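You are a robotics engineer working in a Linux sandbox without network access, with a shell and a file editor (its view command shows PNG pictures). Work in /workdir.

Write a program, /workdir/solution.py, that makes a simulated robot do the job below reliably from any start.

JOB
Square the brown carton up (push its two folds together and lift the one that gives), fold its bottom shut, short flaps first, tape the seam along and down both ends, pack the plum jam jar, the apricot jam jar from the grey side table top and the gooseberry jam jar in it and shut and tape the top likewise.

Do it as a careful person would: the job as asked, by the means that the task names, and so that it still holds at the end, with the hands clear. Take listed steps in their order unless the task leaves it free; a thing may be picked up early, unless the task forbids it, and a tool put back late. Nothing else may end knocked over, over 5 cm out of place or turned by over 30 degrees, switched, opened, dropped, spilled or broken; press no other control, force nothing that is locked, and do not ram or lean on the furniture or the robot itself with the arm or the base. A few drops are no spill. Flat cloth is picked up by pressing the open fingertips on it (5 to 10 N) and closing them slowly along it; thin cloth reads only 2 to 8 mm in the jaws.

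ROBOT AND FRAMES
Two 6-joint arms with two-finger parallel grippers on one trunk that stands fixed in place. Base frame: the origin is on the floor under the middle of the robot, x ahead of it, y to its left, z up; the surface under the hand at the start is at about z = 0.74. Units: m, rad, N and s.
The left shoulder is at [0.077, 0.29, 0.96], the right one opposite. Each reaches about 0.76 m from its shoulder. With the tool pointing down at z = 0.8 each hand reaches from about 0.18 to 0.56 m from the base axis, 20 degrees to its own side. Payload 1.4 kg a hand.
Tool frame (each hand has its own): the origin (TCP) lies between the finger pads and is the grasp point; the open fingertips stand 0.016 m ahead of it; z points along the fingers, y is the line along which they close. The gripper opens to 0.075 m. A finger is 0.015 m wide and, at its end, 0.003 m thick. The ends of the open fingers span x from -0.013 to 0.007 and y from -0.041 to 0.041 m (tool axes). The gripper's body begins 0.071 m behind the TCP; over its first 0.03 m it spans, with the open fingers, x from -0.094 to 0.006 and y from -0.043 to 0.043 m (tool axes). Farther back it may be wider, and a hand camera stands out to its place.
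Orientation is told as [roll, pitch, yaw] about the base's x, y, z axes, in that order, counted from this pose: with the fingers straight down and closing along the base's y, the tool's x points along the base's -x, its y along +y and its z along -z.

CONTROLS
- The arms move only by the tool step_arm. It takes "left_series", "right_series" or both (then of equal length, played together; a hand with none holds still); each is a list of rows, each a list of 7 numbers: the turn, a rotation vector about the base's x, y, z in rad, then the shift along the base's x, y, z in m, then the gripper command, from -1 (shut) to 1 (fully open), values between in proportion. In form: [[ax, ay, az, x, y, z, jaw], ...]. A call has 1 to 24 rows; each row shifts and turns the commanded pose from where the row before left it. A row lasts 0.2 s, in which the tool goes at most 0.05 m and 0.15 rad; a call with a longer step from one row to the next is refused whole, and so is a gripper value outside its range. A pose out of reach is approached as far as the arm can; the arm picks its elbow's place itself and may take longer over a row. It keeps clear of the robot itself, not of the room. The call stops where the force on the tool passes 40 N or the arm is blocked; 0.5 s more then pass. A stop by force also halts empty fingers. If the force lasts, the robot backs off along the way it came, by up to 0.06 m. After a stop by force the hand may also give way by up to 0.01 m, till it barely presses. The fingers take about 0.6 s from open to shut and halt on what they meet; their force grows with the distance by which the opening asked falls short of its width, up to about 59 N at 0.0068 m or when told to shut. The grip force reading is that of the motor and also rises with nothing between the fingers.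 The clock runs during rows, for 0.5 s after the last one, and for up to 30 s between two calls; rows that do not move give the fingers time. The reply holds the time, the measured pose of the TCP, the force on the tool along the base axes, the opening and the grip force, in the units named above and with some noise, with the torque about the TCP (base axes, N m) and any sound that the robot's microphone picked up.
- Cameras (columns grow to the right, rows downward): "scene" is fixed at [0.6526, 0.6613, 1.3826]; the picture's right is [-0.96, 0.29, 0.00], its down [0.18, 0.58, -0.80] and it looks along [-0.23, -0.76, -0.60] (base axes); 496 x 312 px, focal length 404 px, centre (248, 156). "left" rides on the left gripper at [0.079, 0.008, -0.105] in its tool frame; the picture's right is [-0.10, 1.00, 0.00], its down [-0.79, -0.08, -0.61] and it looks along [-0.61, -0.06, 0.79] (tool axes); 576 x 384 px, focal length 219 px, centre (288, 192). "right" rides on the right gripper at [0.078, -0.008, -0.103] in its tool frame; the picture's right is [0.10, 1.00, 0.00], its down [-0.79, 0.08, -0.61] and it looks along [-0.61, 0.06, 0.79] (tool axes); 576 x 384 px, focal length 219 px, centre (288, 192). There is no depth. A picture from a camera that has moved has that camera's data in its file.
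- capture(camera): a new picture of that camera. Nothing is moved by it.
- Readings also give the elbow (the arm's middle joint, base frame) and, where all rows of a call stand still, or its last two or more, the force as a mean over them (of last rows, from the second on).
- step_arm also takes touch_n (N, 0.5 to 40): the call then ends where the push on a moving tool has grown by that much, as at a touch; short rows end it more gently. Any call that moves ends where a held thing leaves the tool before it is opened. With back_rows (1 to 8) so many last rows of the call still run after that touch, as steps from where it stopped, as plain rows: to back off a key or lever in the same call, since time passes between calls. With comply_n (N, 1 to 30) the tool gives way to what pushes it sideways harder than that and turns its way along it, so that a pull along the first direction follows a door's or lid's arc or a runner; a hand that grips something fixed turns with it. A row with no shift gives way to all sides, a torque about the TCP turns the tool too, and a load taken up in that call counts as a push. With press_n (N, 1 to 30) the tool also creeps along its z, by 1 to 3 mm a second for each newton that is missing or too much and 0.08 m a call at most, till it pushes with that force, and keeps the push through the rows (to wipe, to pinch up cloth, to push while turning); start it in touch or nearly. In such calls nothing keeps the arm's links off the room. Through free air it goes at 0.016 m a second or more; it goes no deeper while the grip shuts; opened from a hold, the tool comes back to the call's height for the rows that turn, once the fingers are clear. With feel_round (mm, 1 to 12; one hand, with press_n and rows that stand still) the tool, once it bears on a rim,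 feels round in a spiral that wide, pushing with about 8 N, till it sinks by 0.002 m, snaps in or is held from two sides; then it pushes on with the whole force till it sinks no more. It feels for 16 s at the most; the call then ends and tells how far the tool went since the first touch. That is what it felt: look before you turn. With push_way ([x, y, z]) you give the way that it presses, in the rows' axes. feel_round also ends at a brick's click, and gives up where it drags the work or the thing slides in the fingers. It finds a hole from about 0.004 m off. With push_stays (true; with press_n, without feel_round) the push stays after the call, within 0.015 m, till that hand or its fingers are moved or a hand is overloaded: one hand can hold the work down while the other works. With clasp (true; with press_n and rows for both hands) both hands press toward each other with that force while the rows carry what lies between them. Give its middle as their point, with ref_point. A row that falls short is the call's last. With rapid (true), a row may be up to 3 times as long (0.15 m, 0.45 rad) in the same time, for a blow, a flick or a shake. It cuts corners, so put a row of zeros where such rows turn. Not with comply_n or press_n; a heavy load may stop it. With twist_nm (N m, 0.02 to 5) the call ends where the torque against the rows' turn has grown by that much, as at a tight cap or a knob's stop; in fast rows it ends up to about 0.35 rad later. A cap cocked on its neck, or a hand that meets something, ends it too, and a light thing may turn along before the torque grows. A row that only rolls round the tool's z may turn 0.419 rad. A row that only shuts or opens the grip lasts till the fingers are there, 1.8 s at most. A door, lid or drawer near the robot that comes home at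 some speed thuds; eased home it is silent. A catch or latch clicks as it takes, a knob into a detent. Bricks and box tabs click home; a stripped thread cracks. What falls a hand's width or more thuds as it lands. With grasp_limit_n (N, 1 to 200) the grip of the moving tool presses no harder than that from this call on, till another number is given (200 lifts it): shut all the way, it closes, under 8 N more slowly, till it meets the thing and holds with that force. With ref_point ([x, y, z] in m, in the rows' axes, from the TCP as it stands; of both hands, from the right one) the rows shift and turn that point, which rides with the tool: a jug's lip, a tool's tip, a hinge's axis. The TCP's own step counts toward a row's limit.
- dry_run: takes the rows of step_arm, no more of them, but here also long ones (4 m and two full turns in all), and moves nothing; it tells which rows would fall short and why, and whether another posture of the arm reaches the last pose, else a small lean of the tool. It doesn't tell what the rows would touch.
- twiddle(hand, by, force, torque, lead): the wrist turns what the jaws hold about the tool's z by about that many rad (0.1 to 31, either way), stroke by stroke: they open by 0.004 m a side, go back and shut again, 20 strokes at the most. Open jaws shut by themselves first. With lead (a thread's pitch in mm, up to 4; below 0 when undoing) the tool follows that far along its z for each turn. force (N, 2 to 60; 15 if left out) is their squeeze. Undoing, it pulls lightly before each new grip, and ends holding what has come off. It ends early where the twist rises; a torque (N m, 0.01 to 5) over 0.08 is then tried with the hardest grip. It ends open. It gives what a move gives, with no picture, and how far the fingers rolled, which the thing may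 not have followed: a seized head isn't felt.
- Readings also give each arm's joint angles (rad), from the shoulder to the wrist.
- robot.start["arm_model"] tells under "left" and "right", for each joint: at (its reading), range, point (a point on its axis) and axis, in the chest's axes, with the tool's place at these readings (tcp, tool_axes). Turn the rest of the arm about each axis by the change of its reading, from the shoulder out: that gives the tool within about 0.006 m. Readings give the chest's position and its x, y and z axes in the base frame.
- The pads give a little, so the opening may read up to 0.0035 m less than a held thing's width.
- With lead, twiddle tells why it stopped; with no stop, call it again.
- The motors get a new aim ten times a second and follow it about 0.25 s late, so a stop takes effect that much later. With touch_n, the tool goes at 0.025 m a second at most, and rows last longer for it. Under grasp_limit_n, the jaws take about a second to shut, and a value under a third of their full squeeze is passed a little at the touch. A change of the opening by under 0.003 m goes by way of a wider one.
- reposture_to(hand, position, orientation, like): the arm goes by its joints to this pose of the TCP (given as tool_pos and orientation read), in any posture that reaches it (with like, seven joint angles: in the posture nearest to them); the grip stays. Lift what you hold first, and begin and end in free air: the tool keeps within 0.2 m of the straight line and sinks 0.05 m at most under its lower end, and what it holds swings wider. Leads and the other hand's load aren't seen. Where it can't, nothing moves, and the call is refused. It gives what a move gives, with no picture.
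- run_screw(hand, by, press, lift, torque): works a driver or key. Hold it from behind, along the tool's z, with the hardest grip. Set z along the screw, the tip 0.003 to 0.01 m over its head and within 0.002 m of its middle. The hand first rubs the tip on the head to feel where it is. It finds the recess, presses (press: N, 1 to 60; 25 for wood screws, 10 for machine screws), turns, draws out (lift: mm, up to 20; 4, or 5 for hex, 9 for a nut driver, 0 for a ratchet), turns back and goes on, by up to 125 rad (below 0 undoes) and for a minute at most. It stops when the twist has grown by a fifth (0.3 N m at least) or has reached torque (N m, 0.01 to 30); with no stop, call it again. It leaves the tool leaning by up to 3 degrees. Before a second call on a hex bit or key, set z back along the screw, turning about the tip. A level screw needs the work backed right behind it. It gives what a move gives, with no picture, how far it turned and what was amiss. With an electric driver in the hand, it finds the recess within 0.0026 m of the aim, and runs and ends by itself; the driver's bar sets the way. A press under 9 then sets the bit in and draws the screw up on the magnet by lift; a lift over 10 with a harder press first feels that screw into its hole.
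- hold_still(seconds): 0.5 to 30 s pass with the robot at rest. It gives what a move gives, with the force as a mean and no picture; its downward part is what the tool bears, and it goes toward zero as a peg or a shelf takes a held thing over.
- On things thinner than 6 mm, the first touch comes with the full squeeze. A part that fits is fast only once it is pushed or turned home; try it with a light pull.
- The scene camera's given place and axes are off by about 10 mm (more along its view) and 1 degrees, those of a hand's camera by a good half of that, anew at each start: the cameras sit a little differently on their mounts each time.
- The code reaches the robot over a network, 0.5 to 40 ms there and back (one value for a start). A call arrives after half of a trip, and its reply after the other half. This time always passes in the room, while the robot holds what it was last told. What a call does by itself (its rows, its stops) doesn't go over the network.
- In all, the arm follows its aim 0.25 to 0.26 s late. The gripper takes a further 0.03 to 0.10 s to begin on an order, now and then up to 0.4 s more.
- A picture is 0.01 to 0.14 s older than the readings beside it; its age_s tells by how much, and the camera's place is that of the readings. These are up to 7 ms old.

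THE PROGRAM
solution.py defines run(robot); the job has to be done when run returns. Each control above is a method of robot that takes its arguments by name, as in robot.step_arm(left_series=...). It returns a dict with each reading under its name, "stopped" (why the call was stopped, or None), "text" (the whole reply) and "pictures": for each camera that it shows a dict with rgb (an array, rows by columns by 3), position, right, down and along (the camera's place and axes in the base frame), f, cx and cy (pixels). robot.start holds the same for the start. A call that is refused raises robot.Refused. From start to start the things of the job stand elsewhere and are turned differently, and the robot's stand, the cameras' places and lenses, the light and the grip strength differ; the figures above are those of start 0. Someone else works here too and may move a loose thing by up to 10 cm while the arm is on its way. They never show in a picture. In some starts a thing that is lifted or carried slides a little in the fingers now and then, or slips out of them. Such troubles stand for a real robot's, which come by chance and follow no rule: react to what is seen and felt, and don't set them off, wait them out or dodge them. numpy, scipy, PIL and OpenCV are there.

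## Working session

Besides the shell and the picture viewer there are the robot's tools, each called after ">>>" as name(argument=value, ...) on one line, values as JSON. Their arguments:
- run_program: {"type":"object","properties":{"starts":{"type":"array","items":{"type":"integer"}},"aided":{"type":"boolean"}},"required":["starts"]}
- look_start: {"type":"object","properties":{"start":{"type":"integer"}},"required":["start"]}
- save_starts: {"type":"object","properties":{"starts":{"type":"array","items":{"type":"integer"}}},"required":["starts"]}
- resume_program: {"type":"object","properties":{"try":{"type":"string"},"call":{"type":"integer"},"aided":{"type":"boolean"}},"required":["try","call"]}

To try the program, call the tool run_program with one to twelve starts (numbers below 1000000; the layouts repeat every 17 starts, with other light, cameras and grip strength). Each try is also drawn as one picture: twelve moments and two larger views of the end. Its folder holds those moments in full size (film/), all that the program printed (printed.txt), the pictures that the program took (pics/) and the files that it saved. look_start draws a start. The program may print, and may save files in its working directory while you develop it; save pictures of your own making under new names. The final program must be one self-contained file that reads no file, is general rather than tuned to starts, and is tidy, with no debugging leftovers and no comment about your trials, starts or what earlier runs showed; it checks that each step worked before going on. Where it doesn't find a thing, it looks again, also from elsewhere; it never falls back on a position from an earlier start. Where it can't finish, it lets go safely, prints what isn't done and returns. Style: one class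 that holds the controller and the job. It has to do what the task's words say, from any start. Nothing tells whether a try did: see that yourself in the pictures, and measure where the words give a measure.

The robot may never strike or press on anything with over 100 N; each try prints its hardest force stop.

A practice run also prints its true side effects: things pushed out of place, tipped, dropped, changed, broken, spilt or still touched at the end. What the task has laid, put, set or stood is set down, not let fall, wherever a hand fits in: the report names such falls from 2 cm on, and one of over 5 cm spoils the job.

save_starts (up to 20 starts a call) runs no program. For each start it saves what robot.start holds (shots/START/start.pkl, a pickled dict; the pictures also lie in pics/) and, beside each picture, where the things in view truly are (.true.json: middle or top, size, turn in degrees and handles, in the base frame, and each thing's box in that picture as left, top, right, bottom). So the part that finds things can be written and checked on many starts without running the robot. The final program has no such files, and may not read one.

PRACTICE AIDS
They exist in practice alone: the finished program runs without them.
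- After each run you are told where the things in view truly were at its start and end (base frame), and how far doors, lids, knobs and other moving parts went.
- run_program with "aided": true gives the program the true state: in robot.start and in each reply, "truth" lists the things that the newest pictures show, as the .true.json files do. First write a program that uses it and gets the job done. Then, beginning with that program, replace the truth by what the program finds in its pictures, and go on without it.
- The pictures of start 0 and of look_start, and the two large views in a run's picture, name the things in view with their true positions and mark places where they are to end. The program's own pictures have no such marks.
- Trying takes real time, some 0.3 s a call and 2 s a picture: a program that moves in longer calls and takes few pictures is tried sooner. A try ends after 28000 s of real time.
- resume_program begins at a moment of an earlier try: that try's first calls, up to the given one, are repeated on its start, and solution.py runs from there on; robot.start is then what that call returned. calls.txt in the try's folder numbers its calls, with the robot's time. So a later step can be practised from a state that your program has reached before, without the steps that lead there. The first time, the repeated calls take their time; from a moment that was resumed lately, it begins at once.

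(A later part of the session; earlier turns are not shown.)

```bash
cd /workdir && cat src/h_layout.py && cat src/b_things.py | head -90 && cat bak/solution_long2.py | tail -70
```

```text
    # ------------------------------------------------------------ making room

    def note_leaflet(self, foot, axes):
        self.leaflet = foot, axes
        self.obstacles['leaflet'] = lambda P: leaflet_distance((P - foot) @ axes)
        self.note_edge(foot + axes @ vec(-0.39, -0.3, 0), axes)

    def note_edge(self, origin, axes):
        self.edge = origin, axes
        self.obstacles['counter'] = lambda P: counter_distance((P - origin) @ axes)

    def flat_outline(self):
        return self.origin + np.transpose(grid(np.linspace(-0.24, 0.1, 5), np.linspace(-0.118, 0.118, 3), [0.01])) @ self.axes.T

    def note_strip(self):
        """The part of the table that is sure to be there: about where the things lie, from its edge to the leaflet's foot."""
        origin, axes = self.edge
        carton = disc(self.at(-0.07, 0, 0), DEEP / 2 + FLAP)
        things = ((np.vstack([carton, *self.jars.values(), self.gun[0]]) - origin) @ axes)[:, :2]
        low = np.maximum(things.min(0) - (0.25, 0.04), (-1, 0.003))
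        self.strip = origin, axes, low, vec(things[:, 0].max() + 0.07, (self.leaflet[0] - origin) @ axes[:, 1] + 0.03)

    def inside_strip(self, P):
        foot, axes, low, high = self.strip
        return -box_distance(((P - foot) @ axes)[..., :2], low, high)

    def plan_station(self):
        """Where both hands can work on the standing carton: at the right arm's best reach, its seam toward the left
        shoulder, well on the table and with room for the gun before the leaflet."""
        angles = np.radians(np.arange(15, 43))
        spots = (shoulder('right') + 0.42 * np.array([heading(a) for a in angles])) * (1, 1, 0) + TABLE * UP
        ways = unit((shoulder('left') - spots) * (1, 1, 0))
        inside = self.inside_strip(spots + LONG / 2 * ways)
        room = self.obstacles['leaflet'](spots - 0.25 * ways + 0.16 * UP)
        i = np.argmin(np.abs(angles - 0.5) + 10 * np.maximum(0.015 - inside, 0) + 10 * np.maximum(0.04 - room, 0))
        self.station = spots[i], bearing(ways[i]); print('station',np.degrees(angles[i]),f(spots[i],3),'inside %.3f room %.3f'%(inside[i],room[i]))

    def off_station(self, P):
        """Level distance from the place of the standing carton."""
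        half = vec(LONG, SHORT) / 2
        return box_distance(((P - self.station[0]) @ turn(self.station[1] * UP))[..., :2], -half, half)

    def plan_flat(self):
        """The shift that brings the flat carton far enough from the trunk to be squared and stood up."""
        x, y = grid(np.arange(-0.1, 0.31, 0.01), np.arange(-0.2, 0.21, 0.01))
        by = np.column_stack([x, y, 0 * x])
        place, outline = self.origin + by, self.flat_outline() + by[:, None]
        behind, gun = self.obstacles['leaflet'](outline).min(1), self.obstacles['gun'](outline)
        room = np.min([behind - 0.008, gun.min(1) - 0.01, gun[:, 1] - 0.06, self.at(-0.02, -0.114, 0)[0] + x - 0.31], 0)
        overhang = 0.02 - np.minimum(self.inside_strip(self.at(-0.02, -0.114, 0) + by), self.inside_strip(self.at(-0.27, 0, 0) + by))
        beyond = np.max([np.linalg.norm((place - shoulder(h))[:, :2], axis=1) for h in HANDS], 0) - 0.7
        cramped = np.maximum(0.465 - place[:, 0], 0.305 - outline[:, 1, 0])
        cost = (np.hypot(x, y) + np.interp(cramped, (0, 0.02, 0.5), (0, 0.03, 2.5)) + 4 * np.maximum(beyond, 0)
                + 6 * np.maximum(0.03 - behind, 0) + 20 * np.maximum(-room, 0) + 20 * np.maximum(overhang, 0))
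        return by[cost.argmin()]

    def clear_jars(self, by):
        """Stand the jars aside that are where the carton will be dragged, squared or worked on."""
        zones = [(self.origin + share * by, self.axes, vec(-0.24, -0.118), vec(0.1, 0.118)) for share in (0, 0.5)]
        zones += [(self.origin + by, self.axes, vec(-0.32, -0.14), vec(0.17, 0.14))]
        zones += [(self.station[0], turn(self.station[1] * UP), vec(-0.25, -0.19), vec(0.25, 0.15))]

        def room(P):
            return np.min([box_distance(((P - origin) @ axes)[..., :2], low, high) for origin, axes, low, high in zones], 0)

        def move(name):
            spots = self.free_spots(name)
            tight = np.min([distance(spots + 0.03 * UP) for other, distance in self.obstacles.items() if other != name], 0)
            far, aside = np.linalg.norm(spots - self.jars[name], axis=1), room(spots)
            costs = 3 * far - 10 * np.minimum(tight, 0.075) + np.clip(50 * (0.045 - aside), 0, 2.5)
            handing = (np.linalg.norm(spots - shoulder('left'), axis=1) < 0.65) & (far > 0.05)
            handing &= not any(self.plan_take('left', name, hold)[1] for hold in HOLDS[:4])
            good = handing | (aside > max(room(self.jars[name]) + 0.015, 0.01))
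            return self.persist(lambda: self.move_jar(name, spots[good], costs[good]),
                                lambda: self.refind_jar(name, self.nearer(self.jars[name])))

        for _ in range(14):
            in_way = sorted((name for name in JARS if room(self.jars[name]) < 0.03),
                            key=lambda name: -np.linalg.norm(self.jars[name] - shoulder('left')))
            if not any(map(move, in_way)):
                break
        del zones[3]
        if min(room(foot) for foot in self.jars.values()) < 0:
            raise Unfinished('the jars could not be cleared away')

    def place_flat(self):
        for _ in range(6):
            by = self.plan_flat()
            self.clear_jars(by)
            if np.linalg.norm(by) < 0.021:
                return
            by = by / np.ceil(np.linalg.norm(by) / 0.17)
            self.drag('carton', self.at(0.02, 0, 0.01), by + 0.008 * unit(by), 0.0, 4.0, 0.075)
            self.origin = self.origin + by
            self.refind_carton()
        raise Unfinished('the flat carton could not be dragged into reach')


# ---------------------------------------------------------------- the carton

LONG, SHORT, DEEP, CARD, FLAP = 0.2, 0.14, 0.096, 0.004, 0.07
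FLAT, SQUARE, SPRINGBACK = np.radians(2), np.radians(87.5), 0.57
LONG_STROKES = {'right': (-5, 0, 6, 12, 18, 25, 33, 42, 50, 58, 66, 77, 88),
                'left': (-5, 0, 6, 12, 18, 25, 33, 40, 42, 42, 43, 48, 55, 62, 69, 76, 83, 90)}
WALLS = ('front', 'left', 'back', 'right')


def carton_panels(opening, flaps=None):
    """Panels by name as (origin, axes, low, high), in the frame of the front wall's outer face:
    x along the wall, y toward the top flaps, z into the carton. Flaps are named by wall and end."""
    rise = SHORT * vec(-np.cos(opening), 0, np.sin(opening))
    corners = [vec(-LONG / 2, 0, CARD), vec(LONG / 2, 0, CARD)]
    corners += [corners[1] + rise, corners[0] + rise]
    panels = {}
    for i, wall in enumerate(WALLS):
        a, b = corners[i], corners[(i + 1) % 4]
        along, half = unit(b - a), np.linalg.norm(b - a) / 2
        inward = vec(-along[2], 0, along[0])
        panels[wall] = ((a + b) / 2, np.column_stack([along, Y, inward]),
                        vec(-half, -DEEP / 2, -CARD), vec(half, DEEP / 2, 0))
        crease, inset = (DEEP / 2 - CARD, 0.004) if i % 2 else (DEEP / 2, 0.003)
        for end, s in (('bottom', -1), ('top', 1)):
            angle = np.asarray((flaps or {}).get((wall, end), 0.0))[..., None]
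            out = s * Y * np.cos(angle) + inward * np.sin(angle)
            face = inward * np.cos(angle) - s * Y * np.sin(angle)
            panels[wall, end] = ((a + b) / 2 + s * crease * Y - inward * CARD / 2, np.stack([along + 0 * out, out, face], -1),
                                 vec(inset - half, 0, -CARD / 2), vec(half - inset, FLAP, CARD / 2))
    return panels


def carton_pieces(opening, flaps):
    """The eight corners of each panel."""
    ends = np.array(list(product((0, 1), repeat=3)))
    return np.array([origin + np.where(ends, high, low) @ axes.T for origin, axes, low, high in carton_panels(opening, flaps).values()])


def flat_marks():
    """Points on the rim and the slots of the flat carton's upper layer, with the outward direction at each."""
    def top(u):
        return 2 * CARD + min(LONG / 2 - u, SHORT) * FLAT
    edges = [((-0.24, -0.044), (-0.24, 0.044), -X, False), ((0.1, -0.042), (0.1, 0.042), X, False)]
    for s in (-1, 1):
        edges += [((-0.235, s * 0.118), (-0.045, s * 0.118), s * Y, False),
                  ((-0.237, s * 0.052), (-0.237, s * 0.116), -X, False),
                  ((0.096, s * 0.052), (0.096, s * 0.11), X, False),
                  ((-0.043, s * 0.052), (-0.043, s * 0.116), X, True),
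                  ((-0.036, s * 0.052), (-0.036, s * 0.11), -X, True)]
    marks = [((u, v, top(u)), outward, slot) for a, b, outward, slot in edges
             for u, v in np.linspace(a, b, int(np.linalg.norm(np.subtract(a, b)) / 0.005))]
    return [np.array(column) for column in zip(*marks)]


# ---------------------------------------------------------------- the tape gun

# The gun's axes: x from the handle to the nose, y toward the roll, z up as it lies.
ROLL, ROLLER, ROLLER_RADIUS = vec(0.035, 0.007, 0), vec(0.142, -0.05, 0), 0.012
GUN_BALLS = np.array([(*(ROLL + 0.028 * heading(a)), 0.031) for a in np.arange(6) * np.pi / 3]
                     + [(*(ROLLER + z * UP), 0.014) for z in (-0.016, 0.016)] + [(0.11, -0.04, 0, 0.026)]
                     + [(x, -0.018, 0, 0.019) for x in (-0.138, -0.11, -0.08, -0.05)])
GUN_GRIP, GUN_PIVOT = vec(-0.042, -0.018, -0.006), vec(-0.08, -0.018, -0.006)
GUN_IN_TOOL = np.diag([1.0, -1, -1]) @ turn(0.12 * Y)
GUN_LEVEL = TABLE + 0.029
RED_PARTS = (disc(ROLL + 0.025 * UP, 0.037), np.transpose(grid((-0.152, -0.028), (-0.029, -0.007), (-0.016, 0.016))))


def gun_in_hand(P, sag=0.0):
    """Points of the held gun in tool axes; it may have sagged nose down in the fingers."""
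    return ((P - GUN_PIVOT) @ turn(sag * Y).T + GUN_PIVOT - GUN_GRIP) @ GUN_IN_TOOL.T


def gun_distance(Q):
    return np.minimum.reduce([post_distance(Q, ROLL, 0.055, 0.029), box_distance(Q, vec(-0.153, -0.03, -0.03), vec(0, -0.006, 0.019)),
                              box_distance(Q, vec(0.08, -0.062, -0.03), vec(0.154, -0.02, 0.027))])


# ---------------------------------------------------------------- the leaflet

# Its axes: x along its foot, y away from the robot, z up, from the middle of its foot.
COUNTER, LEAFLET_WIDTH, LEAFLET_RISE = 0.9, 0.42, vec(0, 0.161, 0.265)

# It is light and easily brushed away, so a moving arm gives it a wider berth than other things.
BERTH = {'leaflet': 1.7, 'unseen': 1.4}

DRAWINGS = np.array([(x, *(s * unit(LEAFLET_RISE))[1:]) for x0, s0, w, h in (
    (-0.157, 0.197, 0.032, 0.015), (-0.055, 0.198, 0.034, 0.008), (0.15, 0.246, 0.024, 0.008), (-0.052, 0.094, 0.022, 0.007),
    (0.049, 0.076, 0.035, 0.017), (0.151, 0.07, 0.038, 0.025)) for x, s in product(x0 + vec(-w, 0, w), s0 + vec(-h, h))])
import os; os.environ['OMP_NUM_THREADS']=os.environ['OPENBLAS_NUM_THREADS']='1'
import sys; sys.path.insert(0,'/workdir')
from dev import *
cv2.setNumThreads(1)
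class Halt(BaseException): pass
N=int(os.getcwd().split('start')[-1])
MODE={44:None,64:None,21:('left',7),22:('left',7),23:('left',13),24:('left',13),25:('right',6),26:('right',9),27:'turn',28:'turn',30:('left',5),32:('left',10)}.get(N)
class D(Dev):
    tried=0
    def plan_long(s,names,short,in_turn):
        a,p,b=super().plan_long(names,short,in_turn)
        if s.tried==1 and isinstance(MODE,tuple):
            h,k=MODE; p[h]=p[h][:k]+[(x+0.022*UP,R) for x,R in p[h][k:]]
        return a,p,b
    def fold_long(s,short=None):
        SPY[0]=1; s.tried+=1
        if MODE=='turn' and s.tried==1:
            n=s.upper_flaps()[1]['right']; s.creased.add(n); s.flaps[n]=0.101
        try: s.spy(); super().fold_long(short); s.spy()
        finally: SPY[0]=0
        s.ck('long'); say('fold_long ok',MODE,s.tried); raise Halt()
def run(robot):
    QUIET[0]=True
    s=D(robot)
    try: s.work()
    except Halt: pass
    say(' '.join(getattr(s,'cks',[])),'cpu %.0f'%time.process_time())
    raise RuntimeError('practice ends here')
```

```bash
cd /workdir && grep -n "flaps" src/ca_sight.py src/b_things.py src/d_carton.py src/c_motion.py src/f_tape.py | cut -c1-220; sed -n '/^def fit_carton/,/^def /p' src/b_things.py; sed -n '/def refind_carton/,/^    def [a-z_]*(self.*/p' src/ca_sight.py
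```

```text
src/ca_sight.py:139:        """Fit the carton's place, its squareness and, if it stands, its upper flaps to views. Returns how well they agree."""
src/ca_sight.py:140:        middle, axes, opening, flaps = self.middle(), self.axes, self.opening, dict(self.flaps)
src/ca_sight.py:146:            self.flaps.update({name: min(flaps.get(name, 0.0) + change, np.pi / 2) for name, change in zip(free, x[4:])})
src/ca_sight.py:159:            x = max([x] + [np.r_[x[:k], a - flaps.get(name, 0.0), x[k + 1:]] for a in np.arange(-0.35, 1.6, 0.12)], key=score)
src/ca_sight.py:165:        origin, axes, opening, flaps, middle = self.origin, self.axes, self.opening, dict(self.flaps), self.middle()
src/ca_sight.py:174:            self.flaps, self.origin = dict(flaps), np.zeros(3)
src/ca_sight.py:182:            fits.append((covered(views, 'card', self.corners().reshape(-1, 8, 3)) * (sure > 0.92), self.origin, self.axes, self.opening, self.flaps)); print('     class',f(up),'%.2f %.3f %d'%(self.ope
src/ca_sight.py:184:        self.origin, self.axes, self.opening, self.flaps = state if score > 0 else (origin, axes, opening, flaps)
src/b_things.py:12:def carton_panels(opening, flaps=None):
src/b_things.py:14:    x along the wall, y toward the top flaps, z into the carton. Flaps are named by wall and end."""
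src/b_things.py:27:            angle = np.asarray((flaps or {}).get((wall, end), 0.0))[..., None]
src/b_things.py:35:def carton_pieces(opening, flaps):
src/b_things.py:38:    return np.array([origin + np.where(ends, high, low) @ axes.T for origin, axes, low, high in carton_panels(opening, flaps).values()])
src/d_carton.py:117:        origin, axes = carton_panels(self.opening, self.flaps)[name][:2]
src/d_carton.py:121:        return self.origin + np.vstack(carton_pieces(self.opening, self.flaps)) @ self.axes.T
src/c_motion.py:33:        self.origin, self.axes, self.opening, self.flaps = None, None, FLAT, {}
src/c_motion.py:235:    def carton_distance(self, P, flaps=None):
src/c_motion.py:236:        Q, panels = (P - self.origin) @ self.axes, carton_panels(self.opening, {**self.flaps, **(flaps or {})})
src/c_motion.py:251:    def gaps(self, hand, q, width=None, ignore=(), other=None, tips=True, flaps=None):
src/c_motion.py:252:        """The free room round the arm at each posture, by obstacle. The other arm and the flaps may be given as they will be."""
src/c_motion.py:259:            room['carton'] = self.carton_distance(P, flaps)
    def refind_carton(self, hands=HANDS):
        views = self.seek('the carton', self.spot_carton, lambda: self.corners()[::5], hands)
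        if self.tumbled and self.taped:
            self.tell_ends(views)

    def refind_gun(self):
```

```bash
cd /workdir && cat runs/090_start30/printed.txt | cut -c1-260 | tail -40; echo ------; cat runs/090_start23/printed.txt | cut -c1-260 | tail -50
```

```text
fold_long ok ('left', 5) 4
found:70 gun:89 placed:140 opened:191 squared:191 standing:211 short:242 overfolded:288 
!341 the left finger slipped off its flap @strokes<fold_long<fold_long<shut_and_tape
 overfolded:373 
!384 a finger came down on the edge of a flap @straddle<fold_long<fold_long<shut_and_tape
 overfolded:400 
!478 the left finger slipped off its flap @strokes<fold_long<fold_long<shut_and_tape
 overfolded:493 long:570 cpu 46
Traceback (most recent call last):
  File "solution.py", line 28, in run
    raise RuntimeError('practice ends here')
RuntimeError: practice ends here
------
Stopped: the lower flap is out of reach. Not done: squaring the carton, standing it bottom up, shutting and ta
found:70 gun:89 
!228 the gooseberry slipped out of the fingers @travel<move_jar
 placed:318 
!318 the lower flap is out of reach @choose<plan_pin<push_fold<square_up
 placed:329 
!329 the lower flap is out of reach @choose<plan_pin<push_fold<square_up
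 placed:340 
!340 the lower flap is out of reach @choose<plan_pin<push_fold<square_up
 placed:354 
!354 the lower flap is out of reach @choose<plan_pin<push_fold<square_up
 placed:365 
!365 the lower flap is out of reach @choose<plan_pin<push_fold<square_up
 placed:376 
!376 the lower flap is out of reach @choose<plan_pin<push_fold<square_up
 cpu 44
Traceback (most recent call last):
  File "solution.py", line 28, in run
    raise RuntimeError('practice ends here')
RuntimeError: practice ends here
```

```bash
cd /workdir && sed -n 105,215p src/ca_sight.py; sed -n 1,116p src/d_carton.py
```

```text
        feet = self.leaflet[0] + np.column_stack([x, y, 0 * x])[np.abs(y + 0.12) < 0.27] @ self.leaflet[1].T
        for other in set(self.jars) - {name}:
            feet = feet[np.linalg.norm(feet - self.jars[other], axis=1) > 0.035]
        lid = sum(votes(v, 'lid', feet[:, None] + disc((JAR_HEIGHT - 0.002) * UP, 0.017, 8)) for v in views)
        feet, lid = feet[lid > 0.4], lid[lid > 0.4]
        jam = np.array([agreement(views, name, [np.vstack([disc(foot + z * UP, JAR_RADIUS, 8) for z in (0, 0.05)])]) for foot in feet])
        jam = np.minimum(jam, 0.3) + 0.12 * (np.linalg.norm(feet - self.jars.get(name, 0), axis=1) < 0.025)
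        if max(jam, default=0) < 0.1:
            return False
        foot = feet[np.argmax(lid * jam)]; self.sure=(lid[np.argmax(lid*jam)],max(jam))
        shape = np.vstack([disc(z * UP, LID_RADIUS, 24) for z in (JAR_HEIGHT - LID_HEIGHT, JAR_HEIGHT)])
        glancing = [v for v in views if unit(v['place'] - foot - JAR_HEIGHT * UP)[2] < 0.35]

        def score(by):
            return covered(views, 'lid', [foot + by + shape]) - covered(glancing, 'lid', [foot + by + shape[24:]]) - 2e6 * by[2] ** 2

        by = climb(score, vec(0.006, 0.006, 0.003), self.random)[1]
        if agreement(views, 'lid', [foot + by + shape]) < 0.6:
            return False
        self.note_jar(name, foot + by)
        return True

    def unmasked(self, view):
        """The view without the word of the pixels that may show the counter, whose wood has the card's colour."""
        if self.edge is None:
            return view
        corner, axes = self.edge
        image, place = evidence(view, 'card'), (view['place'] - corner) @ axes
        way = rays(view, np.dstack(np.meshgrid(*map(np.arange, image.shape[::-1])))) @ axes
        hit = place + way * (-place[0] / np.minimum(way[..., :1], -1e-6))
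        image[(hit[..., 1] < 0.02) & (np.abs(hit[..., 2] + 0.3) < 0.47) & (way[..., 0] < 0)] = 0
        return view

    def fit_carton(self, views):
        """Fit the carton's place, its squareness and, if it stands, its upper flaps to views. Returns how well they agree."""
        middle, axes, opening, flaps = self.middle(), self.axes, self.opening, dict(self.flaps)
        end = 'top' if axes[2, 1] > 0 else 'bottom'
        free = [(wall, end) for wall in WALLS if abs(axes[2, 1]) > 0.7 and end not in self.taped]

        def pieces(x):
            self.opening = opening + x[3] if min(opening, opening + x[3]) > 0.12 else FLAT
            self.flaps.update({name: min(flaps.get(name, 0.0) + change, np.pi / 2) for name, change in zip(free, x[4:])})
            self.axes, self.origin = turn(x[2] * UP) @ axes, np.zeros(3)
            corners = self.corners()
            self.origin = np.r_[(middle - self.middle())[:2] + x[:2], TABLE - corners[:, 2].min()]
            return (self.origin + corners).reshape(-1, 8, 3)

        def score(x):
            seen = covered(views, 'card', pieces(x))
            return seen - 800 * np.abs(x[4:]).sum() - 1000 * self.square * np.log1p(((self.opening - SQUARE) / 0.03) ** 2)

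        x, steps = np.zeros(4 + len(free)), vec(0.012, 0.012, 0.08, 0.08, *[0.2] * len(free))
        x[:4] = climb(lambda pose: score(np.r_[pose, x[4:]]), steps[:4], self.random, 0.15)[1]
        for k, name in enumerate(free, 4):
            x = max([x] + [np.r_[x[:k], a - flaps.get(name, 0.0), x[k + 1:]] for a in np.arange(-0.35, 1.6, 0.12)], key=score)
        x = x + climb(lambda more: score(x + more), 0.4 * steps, self.random, 0.06)[1]
        return agreement(views, 'card', pieces(x))

    def spot_carton(self, views):
        """Find the carton near where it should be, else lying in any way within a hand's length. Tells whether it showed."""
        origin, axes, opening, flaps, middle = self.origin, self.axes, self.opening, dict(self.flaps), self.middle()
        sure = self.fit_carton(views); print('     fit %.3f'%sure)
        if sure > 0.92:
            return True
        faces = [axes[:, 1], -axes[:, 1]] + [self.panel(wall)[1][:, 2] for wall in WALLS]
        ways = [(face, opening) for face in faces] if self.square else [(UP, a) for a in (FLAT, 0.4, 0.9, 1.5)]
        x, y, angle = grid(*[np.arange(-0.12, 0.121, 0.03)] * 2, np.arange(-1.5, 1.6, 0.3) if self.square else (-0.5, -0.25, 0, 0.25, 0.5))
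        shifts, turns, fits = np.column_stack([x, y, 0 * x]) + middle, turn(angle[:, None] * UP), []
        for up, self.opening in ways:
            self.flaps, self.origin = dict(flaps), np.zeros(3)
            self.axes = turn(np.arccos(np.clip(up[2], -1, 1)) * unit(np.cross(up + 1e-6 * axes[:, 0], UP))) @ axes
            corners = self.corners() - self.middle()
            shifts[:, 2] = TABLE - corners[:, 2].min()
            hull = corners[ConvexHull(corners).vertices]
            i = np.argmax([covered(views, 'card', [shift + hull @ M.T]) for shift, M in zip(shifts, turns)])
            self.origin, self.axes = shifts[i] - turns[i] @ self.middle(), turns[i] @ self.axes
            sure = self.fit_carton(views)
            fits.append((covered(views, 'card', self.corners().reshape(-1, 8, 3)) * (sure > 0.92), self.origin, self.axes, self.opening, self.flaps)); print('     class',f(up),'%.2f %.3f %d'%(self.opening,sure,fits[-1][0]))
        score, *state = max(fits, key=lambda fit: fit[0])
        self.origin, self.axes, self.opening, self.flaps = state if score > 0 else (origin, axes, opening, flaps)
        return score > 0

    def seek(self, what, spot, marks, hands):
        """Look for a thing where it should be; failing that, from other places and with the scene camera. Returns the last views."""
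        views = []
        for hand in hands * (6 // len(hands)):
            if len(views) == 4:
                spot([self.look('scene')])
            wider = 0.06 * disc(0, 1, 4)[:, None] * (len(views) >= 2)
            views.append(self.look_at(hand, np.vstack(marks() + wider), views[-3:]))
            if len(views) >= len(hands) and spot(views[-2:]):
                return views[-2:]
        raise Unfinished(f'{what} is not to be seen')

    def tape_shown(self, views):
        """How plainly the bottom's tape shows where it should; below zero if bare card shows there."""
        along, out = self.axes[:, 0], -self.axes[:, 1]
        face = self.middle() + (DEEP + CARD) / 2 * out
        strips = [(out, face + np.linspace(-0.08, 0.08, 6)[:, None] * along)]
        strips += [(end, face + (LONG / 2 + CARD) * end - vec(0.012, 0.024, 0.036)[:, None] * out) for end in (along, -along)]
        return sum(np.nansum(np.clip(contrast(view, line, np.cross(out, along)) - 0.18, -0.1, 0.1))
                   for view, (normal, line) in product(views, strips) if unit(view['place'] - line.mean(0)) @ normal > 0.25)

    def tell_ends(self, views):
        """With one end shut, the carton has the same outline either way round. Take the way that the tape bears out."""
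        origin, axes, shown = self.origin, self.axes, self.tape_shown(views)
        centre, M = self.middle() + FLAP / 2 * axes[:, 1], turn(np.pi * axes[:, 0])
        self.origin, self.axes = centre + M @ (origin - centre), M @ axes; print('     ends %.2f %.2f'%(shown,self.tape_shown(views)))
        if self.tape_shown(views) < shown + 0.15:
            self.origin, self.axes = origin, axes
        else:

    # ------------------------------------------------------------ squaring and turning the carton

    def at(self, *local):
        return self.origin + self.axes @ vec(*local)

    def feel(self, hand, p, R, point):
        """Press lightly on what lies at a pose. Returns how much higher it is than thought."""
        self.go(**{hand: [(p + 0.005 * UP, R)]}, step=0.008)
        self.go(**{hand: [(p - 0.001 * UP, R)]}, step=0.002, pushes={hand: -3 * UP}, rest=1)
        high = -self.lag(hand, point)[2] - 0.001
        self.go(**{hand: [(p + (high + 0.005) * UP, R)]}, step=0.003, pushes={hand: np.zeros(3)}); print('feel',hand,'%.1f'%(high*1000))
        return np.clip(high, -0.006, 0.008)

    def plan_hook(self, angles, other):
        """Poses at which the lower right finger comes to the free fold and has it at each angle, and that fingertip."""
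        u, v = self.axes[:, 0], self.axes[:, 1]
        radii = np.interp(angles, np.radians([20, 60]), [0.135, 0.122])
        arc = np.stack([-LONG / 2 - radii * np.cos(angles) - CARD * np.sin(angles), 0 * angles,
                        CARD + radii * np.sin(angles) - CARD * np.cos(angles)], 1)
        arc = np.vstack([arc[0] + (-0.02, 0, 0.035), arc[0] + (-0.02, 0, -0.003), arc])
        azimuth, tilt, roll, across = grid(bearing(u) + np.arange(-0.6, 0.61, 0.1), np.arange(0.3, 1.0, 0.05),
                                           (-np.pi / 2, np.pi / 2), (-0.02, -0.01, 0, 0.01))
        R = leaning(azimuth, tilt, roll)
        tip = TIP - np.sign(R[:, 2, 1, None]) * Y * 0.0315
        offset = across[:, None] * v - 0.01 * np.abs(R[:, :, 0] @ u)[:, None] * u - spin(R, tip)
        hook = self.origin + arc @ self.axes.T + offset[:, None]
        cost = 0.8 * np.abs(azimuth - bearing(u)) + 2 * np.abs(tilt - 0.4) + 10 * np.abs(across + 0.02)
        i = self.choose('the free fold', 'right', hook, R[:, None], cost, width=0.06, tips=False, ignore=['carton'],
                        enough=0.015, other=other)
        print('hook',azimuth[i]-bearing(u),tilt[i],across[i])
        return hook[i], R[i], tip[i]

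    def plan_pin(self):
        """The pose at which the shut left fingertips touch the edge of the upper short flap."""
        v = self.axes[:, 1]
        azimuth, tilt, roll = grid(bearing(v) + np.arange(-0.3, 0.31, 0.05), np.arange(0.55, 1.0, 0.05), (-np.pi / 2, np.pi / 2))
        R = leaning(azimuth, tilt, roll)
        edge = self.at(-0.02, -0.114, 0.008) - (np.abs(v @ R[:, :, :2]) @ (0.01, 0.003))[:, None] * v - R @ TIP
        i = self.choose('the lower flap', 'left', edge[:, None] + np.array([0.03 * UP + 0.012 * v, -0.009 * v, 0.012 * v]), R[:, None],
                        2 * np.abs(azimuth - bearing(v)) + 2 * tilt, tips=False, ignore=['carton', 'arm'], enough=0.003)
        print('pin',azimuth[i]-bearing(v),tilt[i])
        return edge[i], R[i]

    def pin_lower_layer(self, edge, R):
        """Set the left fingertips on the narrow strip of the lower flap that the upper one leaves bare."""
        v = self.axes[:, 1]
        if self.opening > FLAT:
            self.travel('left', edge - 0.015 * v + 0.02 * UP, R, jaw=-1.0)
            self.go(left=[(edge - 0.008 * v + 0.002 * UP, R), (edge + 0.004 * v + 0.002 * UP, R), (edge + 0.004 * v - 0.004 * UP, R)], step=0.004)
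            return
        self.travel('left', edge + 0.014 * v + 0.03 * UP, R, jaw=-1.0)
        self.confirm_carton('left')
        edge = edge + self.feel('left', edge + 0.014 * v + 0.0052 * UP, R, TIP) * UP
        for _ in range(3):
            self.go(left=[(edge - 0.01 * v + 0.011 * UP, R), (edge - 0.01 * v, R)], step=0.005)
            self.settle('left', within=0.0007, tries=3); self.show('left')
            self.go(left=[(edge + 0.004 * v, R)], step=0.002)
            self.settle('left', tries=2); self.show('left')
            self.go(left=[(edge + 0.0055 * v - 0.004 * UP, R)], step=0.0015); self.show('left')
            self.stay(4, pushes={'left': -7 * UP + 0.7 * v}); self.show('left'); self.spy('left')
            sunk = 0.004 + self.lag('left')[2]; print('sunk',sunk)
            if 0 < sunk < 0.0048:
                return
            self.stay(2, pushes={'left': np.zeros(3)})
            self.shift('left', 0.012 * UP - 0.003 * v, step=0.004)
            edge = edge + 0.004 * v
        raise Slipped('the lower flap could not be held')

    def push_fold(self):
        """Hold the lower layer, lift the free fold and push it toward the other one, so far that it springs back to square."""
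        u, v, pin = self.axes[:, 0], self.axes[:, 1], self.plan_pin()
        shares = vec(0, 0, 0.025, 0.05, 0.08, 0.11, 0.15, 0.22, 0.33, 0.44, 0.55, 0.66, 0.78, 0.89, 1)
        angles = self.opening + (np.radians(135) - self.opening) * shares
        hook, R, tip = self.plan_hook(angles, self.posture('left', *pin))
        self.travel('right', hook[0], R, jaw=0.6)
        self.confirm_carton('right')
        if self.opening == FLAT:
            hook = hook + self.feel('right', hook[1], R, tip) * UP
        self.go(right=[(hook[1] + 0.003 * UP, R)], step=0.005)
        self.settle('right', tries=2)
        self.pin_lower_layer(*pin)
        self.stay(4, pushes={'left': -14 * UP + v})
        self.go(right=[(hook[2], R)], step=0.003)
        slid = 0.0
        for p, angle in zip(hook[2:], angles):
            force = np.interp(angle, np.radians([20, 35, 60, 90]), [5.0, 4.0, 2.5, 1.5])
            self.go(right=[(p + slid * u, R)], step=0.004 + 0.003 * angle, rest=int(angle < 0.4),
                    pushes={'right': force * (u - (angle > 1.5) * UP), 'left': -14 * UP + v - 0.3 * force * u}); self.show('right',pt=tip); self.show('left')
            if angle < 0.4:
                slid -= self.lag('right', tip) @ u; print('slid %.1f'%(slid*1000))
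            if slid > 0.025:
                break
        else:
            self.robot.hold_still(seconds=20)
            self.go(right=[(p + slid * u, R) for p in hook[-2:1 + np.searchsorted(angles, 1.4):-1]], step=0.015, pushes={'right': np.zeros(3)})
            self.opening = np.pi / 2
        self.shift('right', -0.04 * u + 0.02 * UP, pushes={'right': np.zeros(3)})
        self.stay(2, pushes={'left': np.zeros(3)})
        self.shift('left', -0.03 * v + 0.02 * UP, step=0.008)

    def square_up(self):
        if self.opening == FLAT:
            self.place_flat(); self.ck('placed')
        if self.opening < np.radians(82):
            self.push_fold()
            self.refind_carton(); self.ck('opened')
        if self.opening < np.radians(82):
            raise Unfinished('the carton sprang back')
        self.square = True

    def middle(self):
        return self.at(-SHORT / 2 * np.cos(self.opening), 0, CARD + SHORT / 2 * np.sin(self.opening))

    def panel(self, name):
        """Middle of a flap's crease (or of a wall), and the directions along, outward and to its inner face."""
```

```bash
cd /workdir && cut -c1-240 runs/090_start23/log.txt | head -120; ls runs/090_start23 runs/090_start23/film
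```

```text
spot flat 0.41 -0.53
spot leaflet 0.85
     leaflet err (0,12,0) -2.1
gauge (5.5,9.9,0.0) (0,0,54)
calib (53,63,69,57,91,79,4,1) (93,45,58,71,53,78,25,42)
spot leaflet 6.00
     leaflet err (8,-14,0) 8.8
edge 0.302 -0.10 0.07
[55]      gun False (0.96,0.48) err(1,2,0) -2.9 tilt 0
[55]      gun False (0.97,0.00) err(11,12,0) -51.3 tilt 0
[55]      jar plum True (2.79,0.30) err(0,-1,0) tilt 0 
[55]      jar apricot True (2.00,0.30) err(7,2,-2) tilt 0 
[55]      jar gooseberry True (2.38,0.30) err(1,-1,0) tilt 0 
[58]      gun True (0.98,0.98) err(1,2,0) 0.7 tilt 0
counter (0.20,0.20,0.20) 0.18 0.134
station 39.0 (0.386,-0.036,0.740) inside 0.015 room 0.009
CK found call 70 t 134 cpu 17
[73]      gun True (0.98,0.97) err(1,2,0) 0.1 tilt 0
drag gun right (0.000,0.000,0.000) 0.45 score 1.60
     confirm the tape gun right 9658 0.00
[81] |r tip(-346.1,172.3,56.7) e(-0.2,-1.6,2.7) r0 F(0.3,0.8,-7.8) w49.8
[82] |r tip(-347.9,176.0,56.4) e(-2.0,2.0,2.4) r1 F(0.3,0.2,-6.3) w27.2
[83] |r tip(-344.4,175.7,56.5) e(1.5,1.8,2.5) r1 F(-0.2,-0.1,-5.7) w27.2
[88]      gun True (0.98,0.95) err(1,1,0) 0.8 tilt 0
CK gun call 89 t 165 cpu 19
move apricot left (0.9, 0.04, 0) (0.613,-0.059,0.738) (0.703,0.107,0.740) L (-0.55,0.02,0.00)
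[93]      jar apricot True (0.91,0.42) err(-6,-3,1) tilt 0 
[96]      jar apricot False (0.72,0.38) err(-6,-3,1) tilt 0 
[103]      jar apricot True (2.00,0.42) err(-1,-4,-1) tilt 0 
[106] |l tip(291.6,217.8,30.2) e(-0.5,0.3,-1.6) r0 F(-0.1,-1.7,1.0) w50.1
[107] |l tip(291.2,199.0,44.5) e(0.6,-4.2,-9.9) r1 F(-0.2,-0.9,1.5) w50.1
[114]      jar apricot False (0.66,0.25) err(-1,-7,0) tilt 0 
[121]      jar apricot True (2.00,0.42) err(-5,-3,-1) tilt 0 
move gooseberry left (0.7, 0.04, 0) (0.490,-0.107,0.740) (0.626,0.171,0.740) L (-0.56,-0.08,0.00)
[125]      jar gooseberry True (0.45,0.30) err(-9,-1,2) tilt 0 
[128]      jar gooseberry True (1.00,0.42) err(-1,-8,-1) tilt 0 
move gooseberry left (0.9, 0.04, 0) (0.563,-0.123,0.739) (0.626,0.171,0.740) L (-0.56,-0.08,0.00)
[132]      jar gooseberry True (0.58,0.42) err(-11,1,3) tilt 0 
[135]      jar gooseberry True (0.85,0.42) err(-10,0,3) tilt 0 
[138] |l tip(217.9,211.6,35.6) e(-1.8,0.4,0.5) r0 F(0.1,-1.1,0.5) w49.8
[139] |l tip(218.3,192.1,49.2) e(-1.5,-4.7,-8.6) r1 F(0.0,-0.7,1.3) w49.8
[146]      jar gooseberry False (0.44,0.42) err(-10,-5,0) tilt 0 
[153]      jar gooseberry True (2.00,0.42) err(-3,-7,1) tilt 0 
move plum left (0.4, 0.043, 0) (0.362,0.013,0.740) (0.553,0.200,0.740) L (-0.54,-0.15,0.00)
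[158]      jar plum True (1.00,0.42) err(2,-6,-3) tilt 0 
[161] |l tip(191.1,-17.9,25.2) e(-1.0,0.8,-1.1) r1 F(0.0,-0.4,0.7) w50.1
[162] |l tip(190.9,-30.2,48.0) e(-1.8,-2.6,-3.8) r1 F(0.1,-0.2,1.1) w50.1
[169]      jar plum True (1.00,0.42) err(3,-8,-2) tilt 0 
drag carton right (0.101,0.090,0.000) 0.00 score 1.60
     confirm the carton right 98243 0.00
[175] |r tip(19.9,-0.5,10.5) e(-0.1,-0.4,0.5) r0 F(0.3,-0.2,-5.5) w75.0
[176] |r tip(20.8,-0.9,10.7) e(0.8,-0.9,0.7) r0 F(1.7,0.2,-4.6) w75.0
[178] |r tip(147.7,17.1,9.0) e(-6.3,-2.4,-1.0) r2 F(2.2,0.5,-4.5) w75.0
     fit 0.974
[186]      carton True moved (-18,-7,0) y (0.70,-0.72,0.00) open 2.0 
     truth 9 res 1.0 moved (0,1,0) (-0.1,0.0,-0.4) open 2.0 
move plum left (0.4, 0.043, 0) (0.544,0.199,0.738) (0.585,0.238,0.740) L (-0.59,-0.15,0.00)
[190]      jar plum True (1.00,0.42) err(4,-6,-5) tilt 0 
[193] |l tip(348.7,-61.9,23.2) e(-0.9,-0.5,-1.4) r0 F(-0.7,-0.7,1.5) w49.8
[194] |l tip(339.4,-70.0,44.6) e(-2.8,-3.4,-5.6) r1 F(-0.7,-0.6,2.6) w49.8
[201]      jar plum True (1.00,0.42) err(4,-9,-6) tilt 0 
drag carton left (0.136,0.105,0.000) 0.00 score 1.60
     confirm the carton left 74472 0.02
[207] |l tip(17.5,0.5,10.4) e(-2.5,0.5,0.4) r1 F(0.4,0.2,-4.5) w74.7
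[208] |l tip(20.2,0.1,10.0) e(0.2,0.2,0.1) r0 F(1.6,0.4,-4.5) w74.7
[210] |l tip(189.6,12.5,7.2) e(-1.3,-6.9,-2.7) r2 F(1.9,1.0,-4.3) w74.9
     fit 0.958
[218]      carton True moved (-16,14,0) y (0.57,-0.82,0.00) open 2.0 
     truth 10 res 1.0 moved (1,1,0) (0.0,0.1,-0.3) open 2.0 
move gooseberry left (0.7, 0.04, 0) (0.633,0.169,0.741) (0.257,-0.270,0.740) L (0.01,-0.13,0.00)
[222]      jar gooseberry True (1.00,0.42) err(3,-7,-5) tilt 0 
[226] |l tip(235.4,-15.6,22.6) e(0.3,-0.4,-2.0) r0 F(-1.0,-1.1,1.2) w50.1
[227] |l tip(223.7,-28.9,41.6) e(-2.8,-4.4,-8.4) r1 F(-0.2,-0.2,1.2) w50.1
   [228] STOP stopped in row 8 (left hand): the held thing left the tool; the commanded pose is now the measured one
      gaps left {} (0.35,0.60,1.34,0.19,1.74,0.01)
      gaps right {} (-0.48,0.04,1.75,1.41,1.59,-0.45)
Trying again: the gooseberry slipped out of the fingers.
!228 the gooseberry slipped out of the fingers @travel<move_jar
     lw:2 | F (2,0,0) -149.0 0 
[234]      jar gooseberry False (0.00,0.00) err(3,9,-5) tilt 0 
[241]      jar gooseberry True (1.91,0.42) err(-2,-3,0) tilt 0 
move gooseberry left (0.7, 0.04, 0) (0.634,0.157,0.740) (0.257,-0.270,0.740) L (0.01,-0.13,0.00)
[246]      jar gooseberry True (0.98,0.42) err(-9,-6,4) tilt 0 
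[249] |l tip(216.8,-11.2,33.9) e(0.7,-1.2,0.5) r0 F(-0.1,-0.1,0.1) w49.7
[250] |l tip(204.9,-25.2,51.5) e(-3.0,-5.7,-7.3) r1 F(-0.3,-0.3,1.5) w49.7
[257]      jar gooseberry True (1.00,0.42) err(-1,-2,2) tilt 0 
move plum left (0.7, 0.04, 0) (0.581,0.239,0.734) (0.642,0.190,0.740) L (-0.58,-0.07,0.00)
[262]      jar plum True (1.00,0.42) err(7,-4,-8) tilt 0 
[267] |l tip(236.3,-117.1,21.8) e(0.0,-1.0,0.1) r0 F(-0.5,0.0,0.3) w49.7
[268] |l tip(221.1,-119.6,40.3) e(-2.7,-2.8,-6.8) r1 F(-1.1,-0.3,2.0) w49.7
[275]      jar plum True (1.00,0.30) err(3,-10,-5) tilt 0 
move plum left (1.15, 0.055, 0.005) (0.628,0.194,0.735) (0.266,-0.375,0.740) L (0.09,-0.07,0.00)
[279]      jar plum False (0.00,0.00) err(3,-10,-5) tilt 0 
[286]      jar plum True (1.61,0.42) err(-2,-7,0) tilt 0 
[290] |l tip(240.7,-51.7,52.6) e(0.2,1.2,1.5) r1 F(0.0,0.0,-0.3) w47.7
[291] |l tip(228.4,-58.5,47.9) e(-2.1,-1.5,-7.0) r1 F(-1.2,-0.7,1.4) w47.7
[301]      jar plum True (1.00,0.15) err(-13,85,3) tilt 0 
drag carton left (0.048,0.000,0.000) 0.00 score 1.37
     confirm the carton left 91255 0.02
[307] |l tip(21.8,-2.0,9.8) e(1.8,-1.9,-0.1) r0 F(-0.4,-0.5,-2.6) w74.6
[308] |l tip(23.6,-2.7,9.5) e(3.7,-2.6,-0.4) r0 F(0.8,0.4,-2.5) w74.7
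[309] |l tip(58.3,23.6,8.1) e(-1.2,-3.5,-1.8) r1 F(1.5,0.1,-1.8) w74.7
     fit 0.956
[317]      carton True moved (-3,2,0) y (0.47,-0.88,0.00) open 2.0 
     truth 11 res 1.0 moved (-1,3,0) (0.0,0.0,0.0) open 2.0 
CK placed call 318 t 526 cpu 38
  no choice left feasible per column [156 150 156] all 150 of 234
   best room {'counter': '(1,-7,1)'}
Trying again: the lower flap is out of reach.
!318 the lower flap is out of reach @choose<plan_pin<push_fold<square_up
     lw:2 | F (0,-3,0) -155.0 0 old
     fit 0.955
[328]      carton True moved (0,1,0) y (0.47,-0.88,0.00) open 2.0 
     truth 10 res 1.0 moved (-1,1,0) (0.0,0.1,0.2) open 2.0 
CK placed call 329 t 539 cpu 39
  no choice left feasible per column [155 148 155] all 148 of 234
   best room {'counter': '(0,-8,0)'}
Trying again: the lower flap is out of reach.
!329 the lower flap is out of reach @choose<plan_pin<push_fold<square_up
     lw:2 | F (0,-2,0) -155.0 0 old
runs/090_start23:
calls.txt
ck_318_525.7.pkl
ck_329_539.0.pkl
ck_340_553.1.pkl
ck_354_571.6.pkl
ck_365_583.5.pkl
ck_376_596.4.pkl
ck_70_133.7.pkl
ck_89_164.8.pkl
film
film.png
log.txt
pics
printed.txt
solution.py
view_0004.pkl
view_0007.pkl
view_0010.pkl
view_0014.pkl
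view_0017.pkl
view_0020.pkl
view_0023.pkl
view_0026.pkl
view_0031.pkl
view_0034.pkl
view_0037.pkl
view_0040.pkl
view_0043.pkl
view_0046.pkl
view_0049.pkl
view_0052.pkl
view_0055.pkl
view_0058.pkl
view_0061.pkl
view_0064.pkl
view_0068.pkl
view_0073.pkl
view_0079.pkl
view_0088.pkl
view_0093.pkl
view_0096.pkl
view_0099.pkl
view_0103.pkl
view_0114.pkl
view_0117.pkl
view_0121.pkl
view_0125.pkl
view_0128.pkl
view_0132.pkl
view_0135.pkl
view_0146.pkl
view_0149.pkl
view_0153.pkl
view_0158.pkl
view_0169.pkl
view_0173.pkl
view_0183.pkl
view_0186.pkl
view_0190.pkl
view_0201.pkl
view_0205.pkl
view_0215.pkl
view_0218.pkl
view_0222.pkl
view_0229.pkl
view_0234.pkl
view_0237.pkl
view_0241.pkl
view_0246.pkl
view_0257.pkl
view_0262.pkl
view_0275.pkl
view_0279.pkl
view_0282.pkl
view_0286.pkl
view_0301.pkl
view_0305.pkl
view_0314.pkl
view_0317.pkl
view_0319.pkl
view_0325.pkl
view_0328.pkl
view_0330.pkl
view_0336.pkl
view_0339.pkl
view_0341.pkl
view_0347.pkl
view_0350.pkl
view_0353.pkl
view_0355.pkl
view_0361.pkl
view_0364.pkl
view_0366.pkl
view_0372.pkl
view_0375.pkl
view_0377.pkl

runs/090_start23/film:
00_0s.png
01_30s.png
02_61s.png
03_108s.png
04_139s.png
05_179s.png
06_226s.png
07_281s.png
08_348s.png
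09_489s.png
10_553s.png
11_609s.png
```

```bash
cd /workdir && cat t55.py; cat t8.py | head -60; grep -n "def choose" -A32 src/c_motion.py; grep -n "def counter_distance" -A6 src/*.py; grep -n "def drag" -A40 src/*.py | cut -c1-200
```

```text
import os; os.environ['OMP_NUM_THREADS']=os.environ['OPENBLAS_NUM_THREADS']='1'
from off import *
import io,contextlib
cks=[]
for d in sorted(glob.glob('runs/08[19]_*')):
    m=re.search(r'CK overfolded call (\d+)',open(d+'/log.txt').read())
    if m: cks.append((d[5:],int(m[1])))
for run,call in cks:
    o=run
    for near,far in ((9,27),(48,25),(25,0),(48,0),(8,8)):
        s=load(run,call); teleport(s); names=s.upper_flaps()[1]
        if near or far: s.flaps.update({names['right']:np.radians(near),names['left']:np.radians(far)}); s.creased|=set(names.values())
        b=io.StringIO()
        with contextlib.redirect_stdout(b):
            try: s.fold_long(); r='ok'
            except Unfinished as e: r=str(e)[:30]
        o+=' | %s %s'%(r,''.join(re.findall(r'stroke .*\) (\(.*\))',b.getvalue())).replace('.0)',')').replace('0.','.'))
    print(o,flush=True)
import os; os.environ['OMP_NUM_THREADS']=os.environ['OPENBLAS_NUM_THREADS']='1'
from off import *
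import io,contextlib,traceback
from multiprocessing import Pool
def w(n):
    s=layout(n); b=io.StringIO(); t=time.time(); s.ck=lambda k:print('CK',k)
    with contextlib.redirect_stdout(b):
        try: s.park('left'); s.park('right'); s.first=1; s.note_strip(); s.plan_station(); s.work(); r=[l for l in b.getvalue().split('\n') if l.startswith(('Done','Stop'))][0][:90]
        except Exception as e: r='FAIL '+repr(e)+' '+' '.join(x.name for x in traceback.extract_tb(sys.exc_info()[2])[1:])
    open('/tmp/mock%d.txt'%n,'w').write(b.getvalue()); L=b.getvalue().split('\n')
    return '== %d %s cpu %.0f robot %.0f\n'%(n,r,time.time()-t,s.reply['t'])+('\n'.join('   '+l[:220] for l in L if l.startswith(('move','  no','   no','   best','!'))) if V else '')[:700]
V='-v' in sys.argv
if __name__=='__main__':
  with Pool(2) as P:
    for r in P.imap(w,[int(a) for a in sys.argv[1:] if a!='-v'] or range(17)): print(r.rstrip(),flush=True)
355:    def choose(self, what, *candidates, **options):
356-        i = self.best(*candidates, **options)[1]
357-        if i is None:
358-            raise Unfinished(f'{what} is out of reach')
359-        return i
360-
361-    def park(self, hand):
362-        self.travel(hand, vec(0.27, -0.42 * SIDE[hand], 0.99), frame(-UP, x=-X))
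363-
364-    # ------------------------------------------------------------ looking
365-
366-    @staticmethod
367-    def raw_view(reply, name):
368-        picture = reply['pictures'][name]
369-        left, _, right = np.linalg.svd(np.column_stack([picture[k] for k in ('right', 'down', 'along')]))
370-        return {'name': name, 'rgb': np.asarray(picture['rgb']), 'place': np.array(picture['position'], float),
371-                'axes': left @ right, 'f': picture['f'], 'centre': vec(picture['cx'], picture['cy'])}
372-
373-    def placed(self, view, errors):
374-        """The view with its camera where it truly is, given its arm's errors."""
375-        p, R = true_pose(view['name'], view['q'], errors)
376-        place, axes = self.mount[view['name']]
377-        return {**view, 'place': p + R @ (place + errors[6:9]), 'axes': R @ turn(errors[9:12]) @ axes,
378-                'f': view['lens'] * (1 + errors[22])}
379-
380-    def look(self, name):
381-        if name in HANDS:
382-            self.play({name: [self.aim[name]]})
383-        view = coloured(self.raw_view(self.robot.capture(camera=name), name))
384-        if name not in HANDS:
385-            return self.unmasked(view)
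386-        place, axes = self.mount[name]
387-        R = view['axes'] @ axes.T
src/b_things.py:94:def counter_distance(Q):
src/b_things.py-95-    """Distance from the counter, which stands against the table's near edge. Q counts from where its face meets that edge."""
src/b_things.py-96-    return box_distance(Q, vec(-2, -2, -1), vec(0.008, 0, COUNTER - TABLE + 0.006))
src/b_things.py-97-
src/b_things.py-98-
src/b_things.py-99-def leaflet_distance(Q):
src/b_things.py-100-    """Distance from the leaflet with its stand, and from the wall behind."""
src/c_motion.py:477:    def drag(self, what, point, by, angle, force, width, pinch=False):
src/c_motion.py-478-        """Slide a thing under two fingertips. If they pinch a knob on it, they can also turn it."""
src/c_motion.py-479-        R = leaning(*grid(np.arange(-np.pi, np.pi, 0.15), (0.0, 0.25, 0.5), [0.0]))
src/c_motion.py-480-        share = vec(0, 0, 0.5, 1, 1)[:, None]
src/c_motion.py-481-        turns = turn(share * angle * UP) @ R[:, None]
src/c_motion.py-482-        p = point + share * by + vec(0.035, 0, 0, 0, 0.035)[:, None] * UP - turns @ TIP
src/c_motion.py-483-        plans = {h: self.best(h, p, turns, (10 if pinch else 3) * (1 + R[:, 2, 2]), width, tips=False, ignore=[what, 'arm']) for h in HANDS}
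src/c_motion.py-484-        hand = max(plans, key=lambda h: plans[h][0])
src/c_motion.py-485-        if plans[hand][1] is None:
src/c_motion.py-486-            raise Unfinished(f'the {what} is out of reach')
src/c_motion.py-487-        path = list(zip(p[plans[hand][1]], turns[plans[hand][1]])); print('drag',what,hand,f(by,3),'%.2f'%angle,'score %.2f'%plans[hand][0])
src/c_motion.py-488-        self.park(OTHER[hand])
src/c_motion.py-489-        self.travel(hand, *path[0], jaw=jaw_for(width))
src/c_motion.py-490-        (self.confirm_gun if pinch else self.confirm_carton)(hand)
src/c_motion.py-491-        self.go(**{hand: path[1:2]}, step=0.006)
src/c_motion.py-492-        self.stay(2, pushes={hand: -force * UP}); self.show(hand)
src/c_motion.py-493-        self.stay(6 if pinch else 2, jaws={hand: -1.0} if pinch else None, pushes={hand: force * (0.4 * unit(by) - UP)}); self.show(hand)
src/c_motion.py-494-        self.go(**{hand: path[2:4]}, step=0.006, swing=0.04, rest=1); self.show(hand)
src/c_motion.py-495-        self.stay(4 if pinch else 2, jaws={hand: jaw_for(width)}, pushes={hand: np.zeros(3)})
src/c_motion.py-496-        self.go(**{hand: path[4:]}, step=0.012)
```

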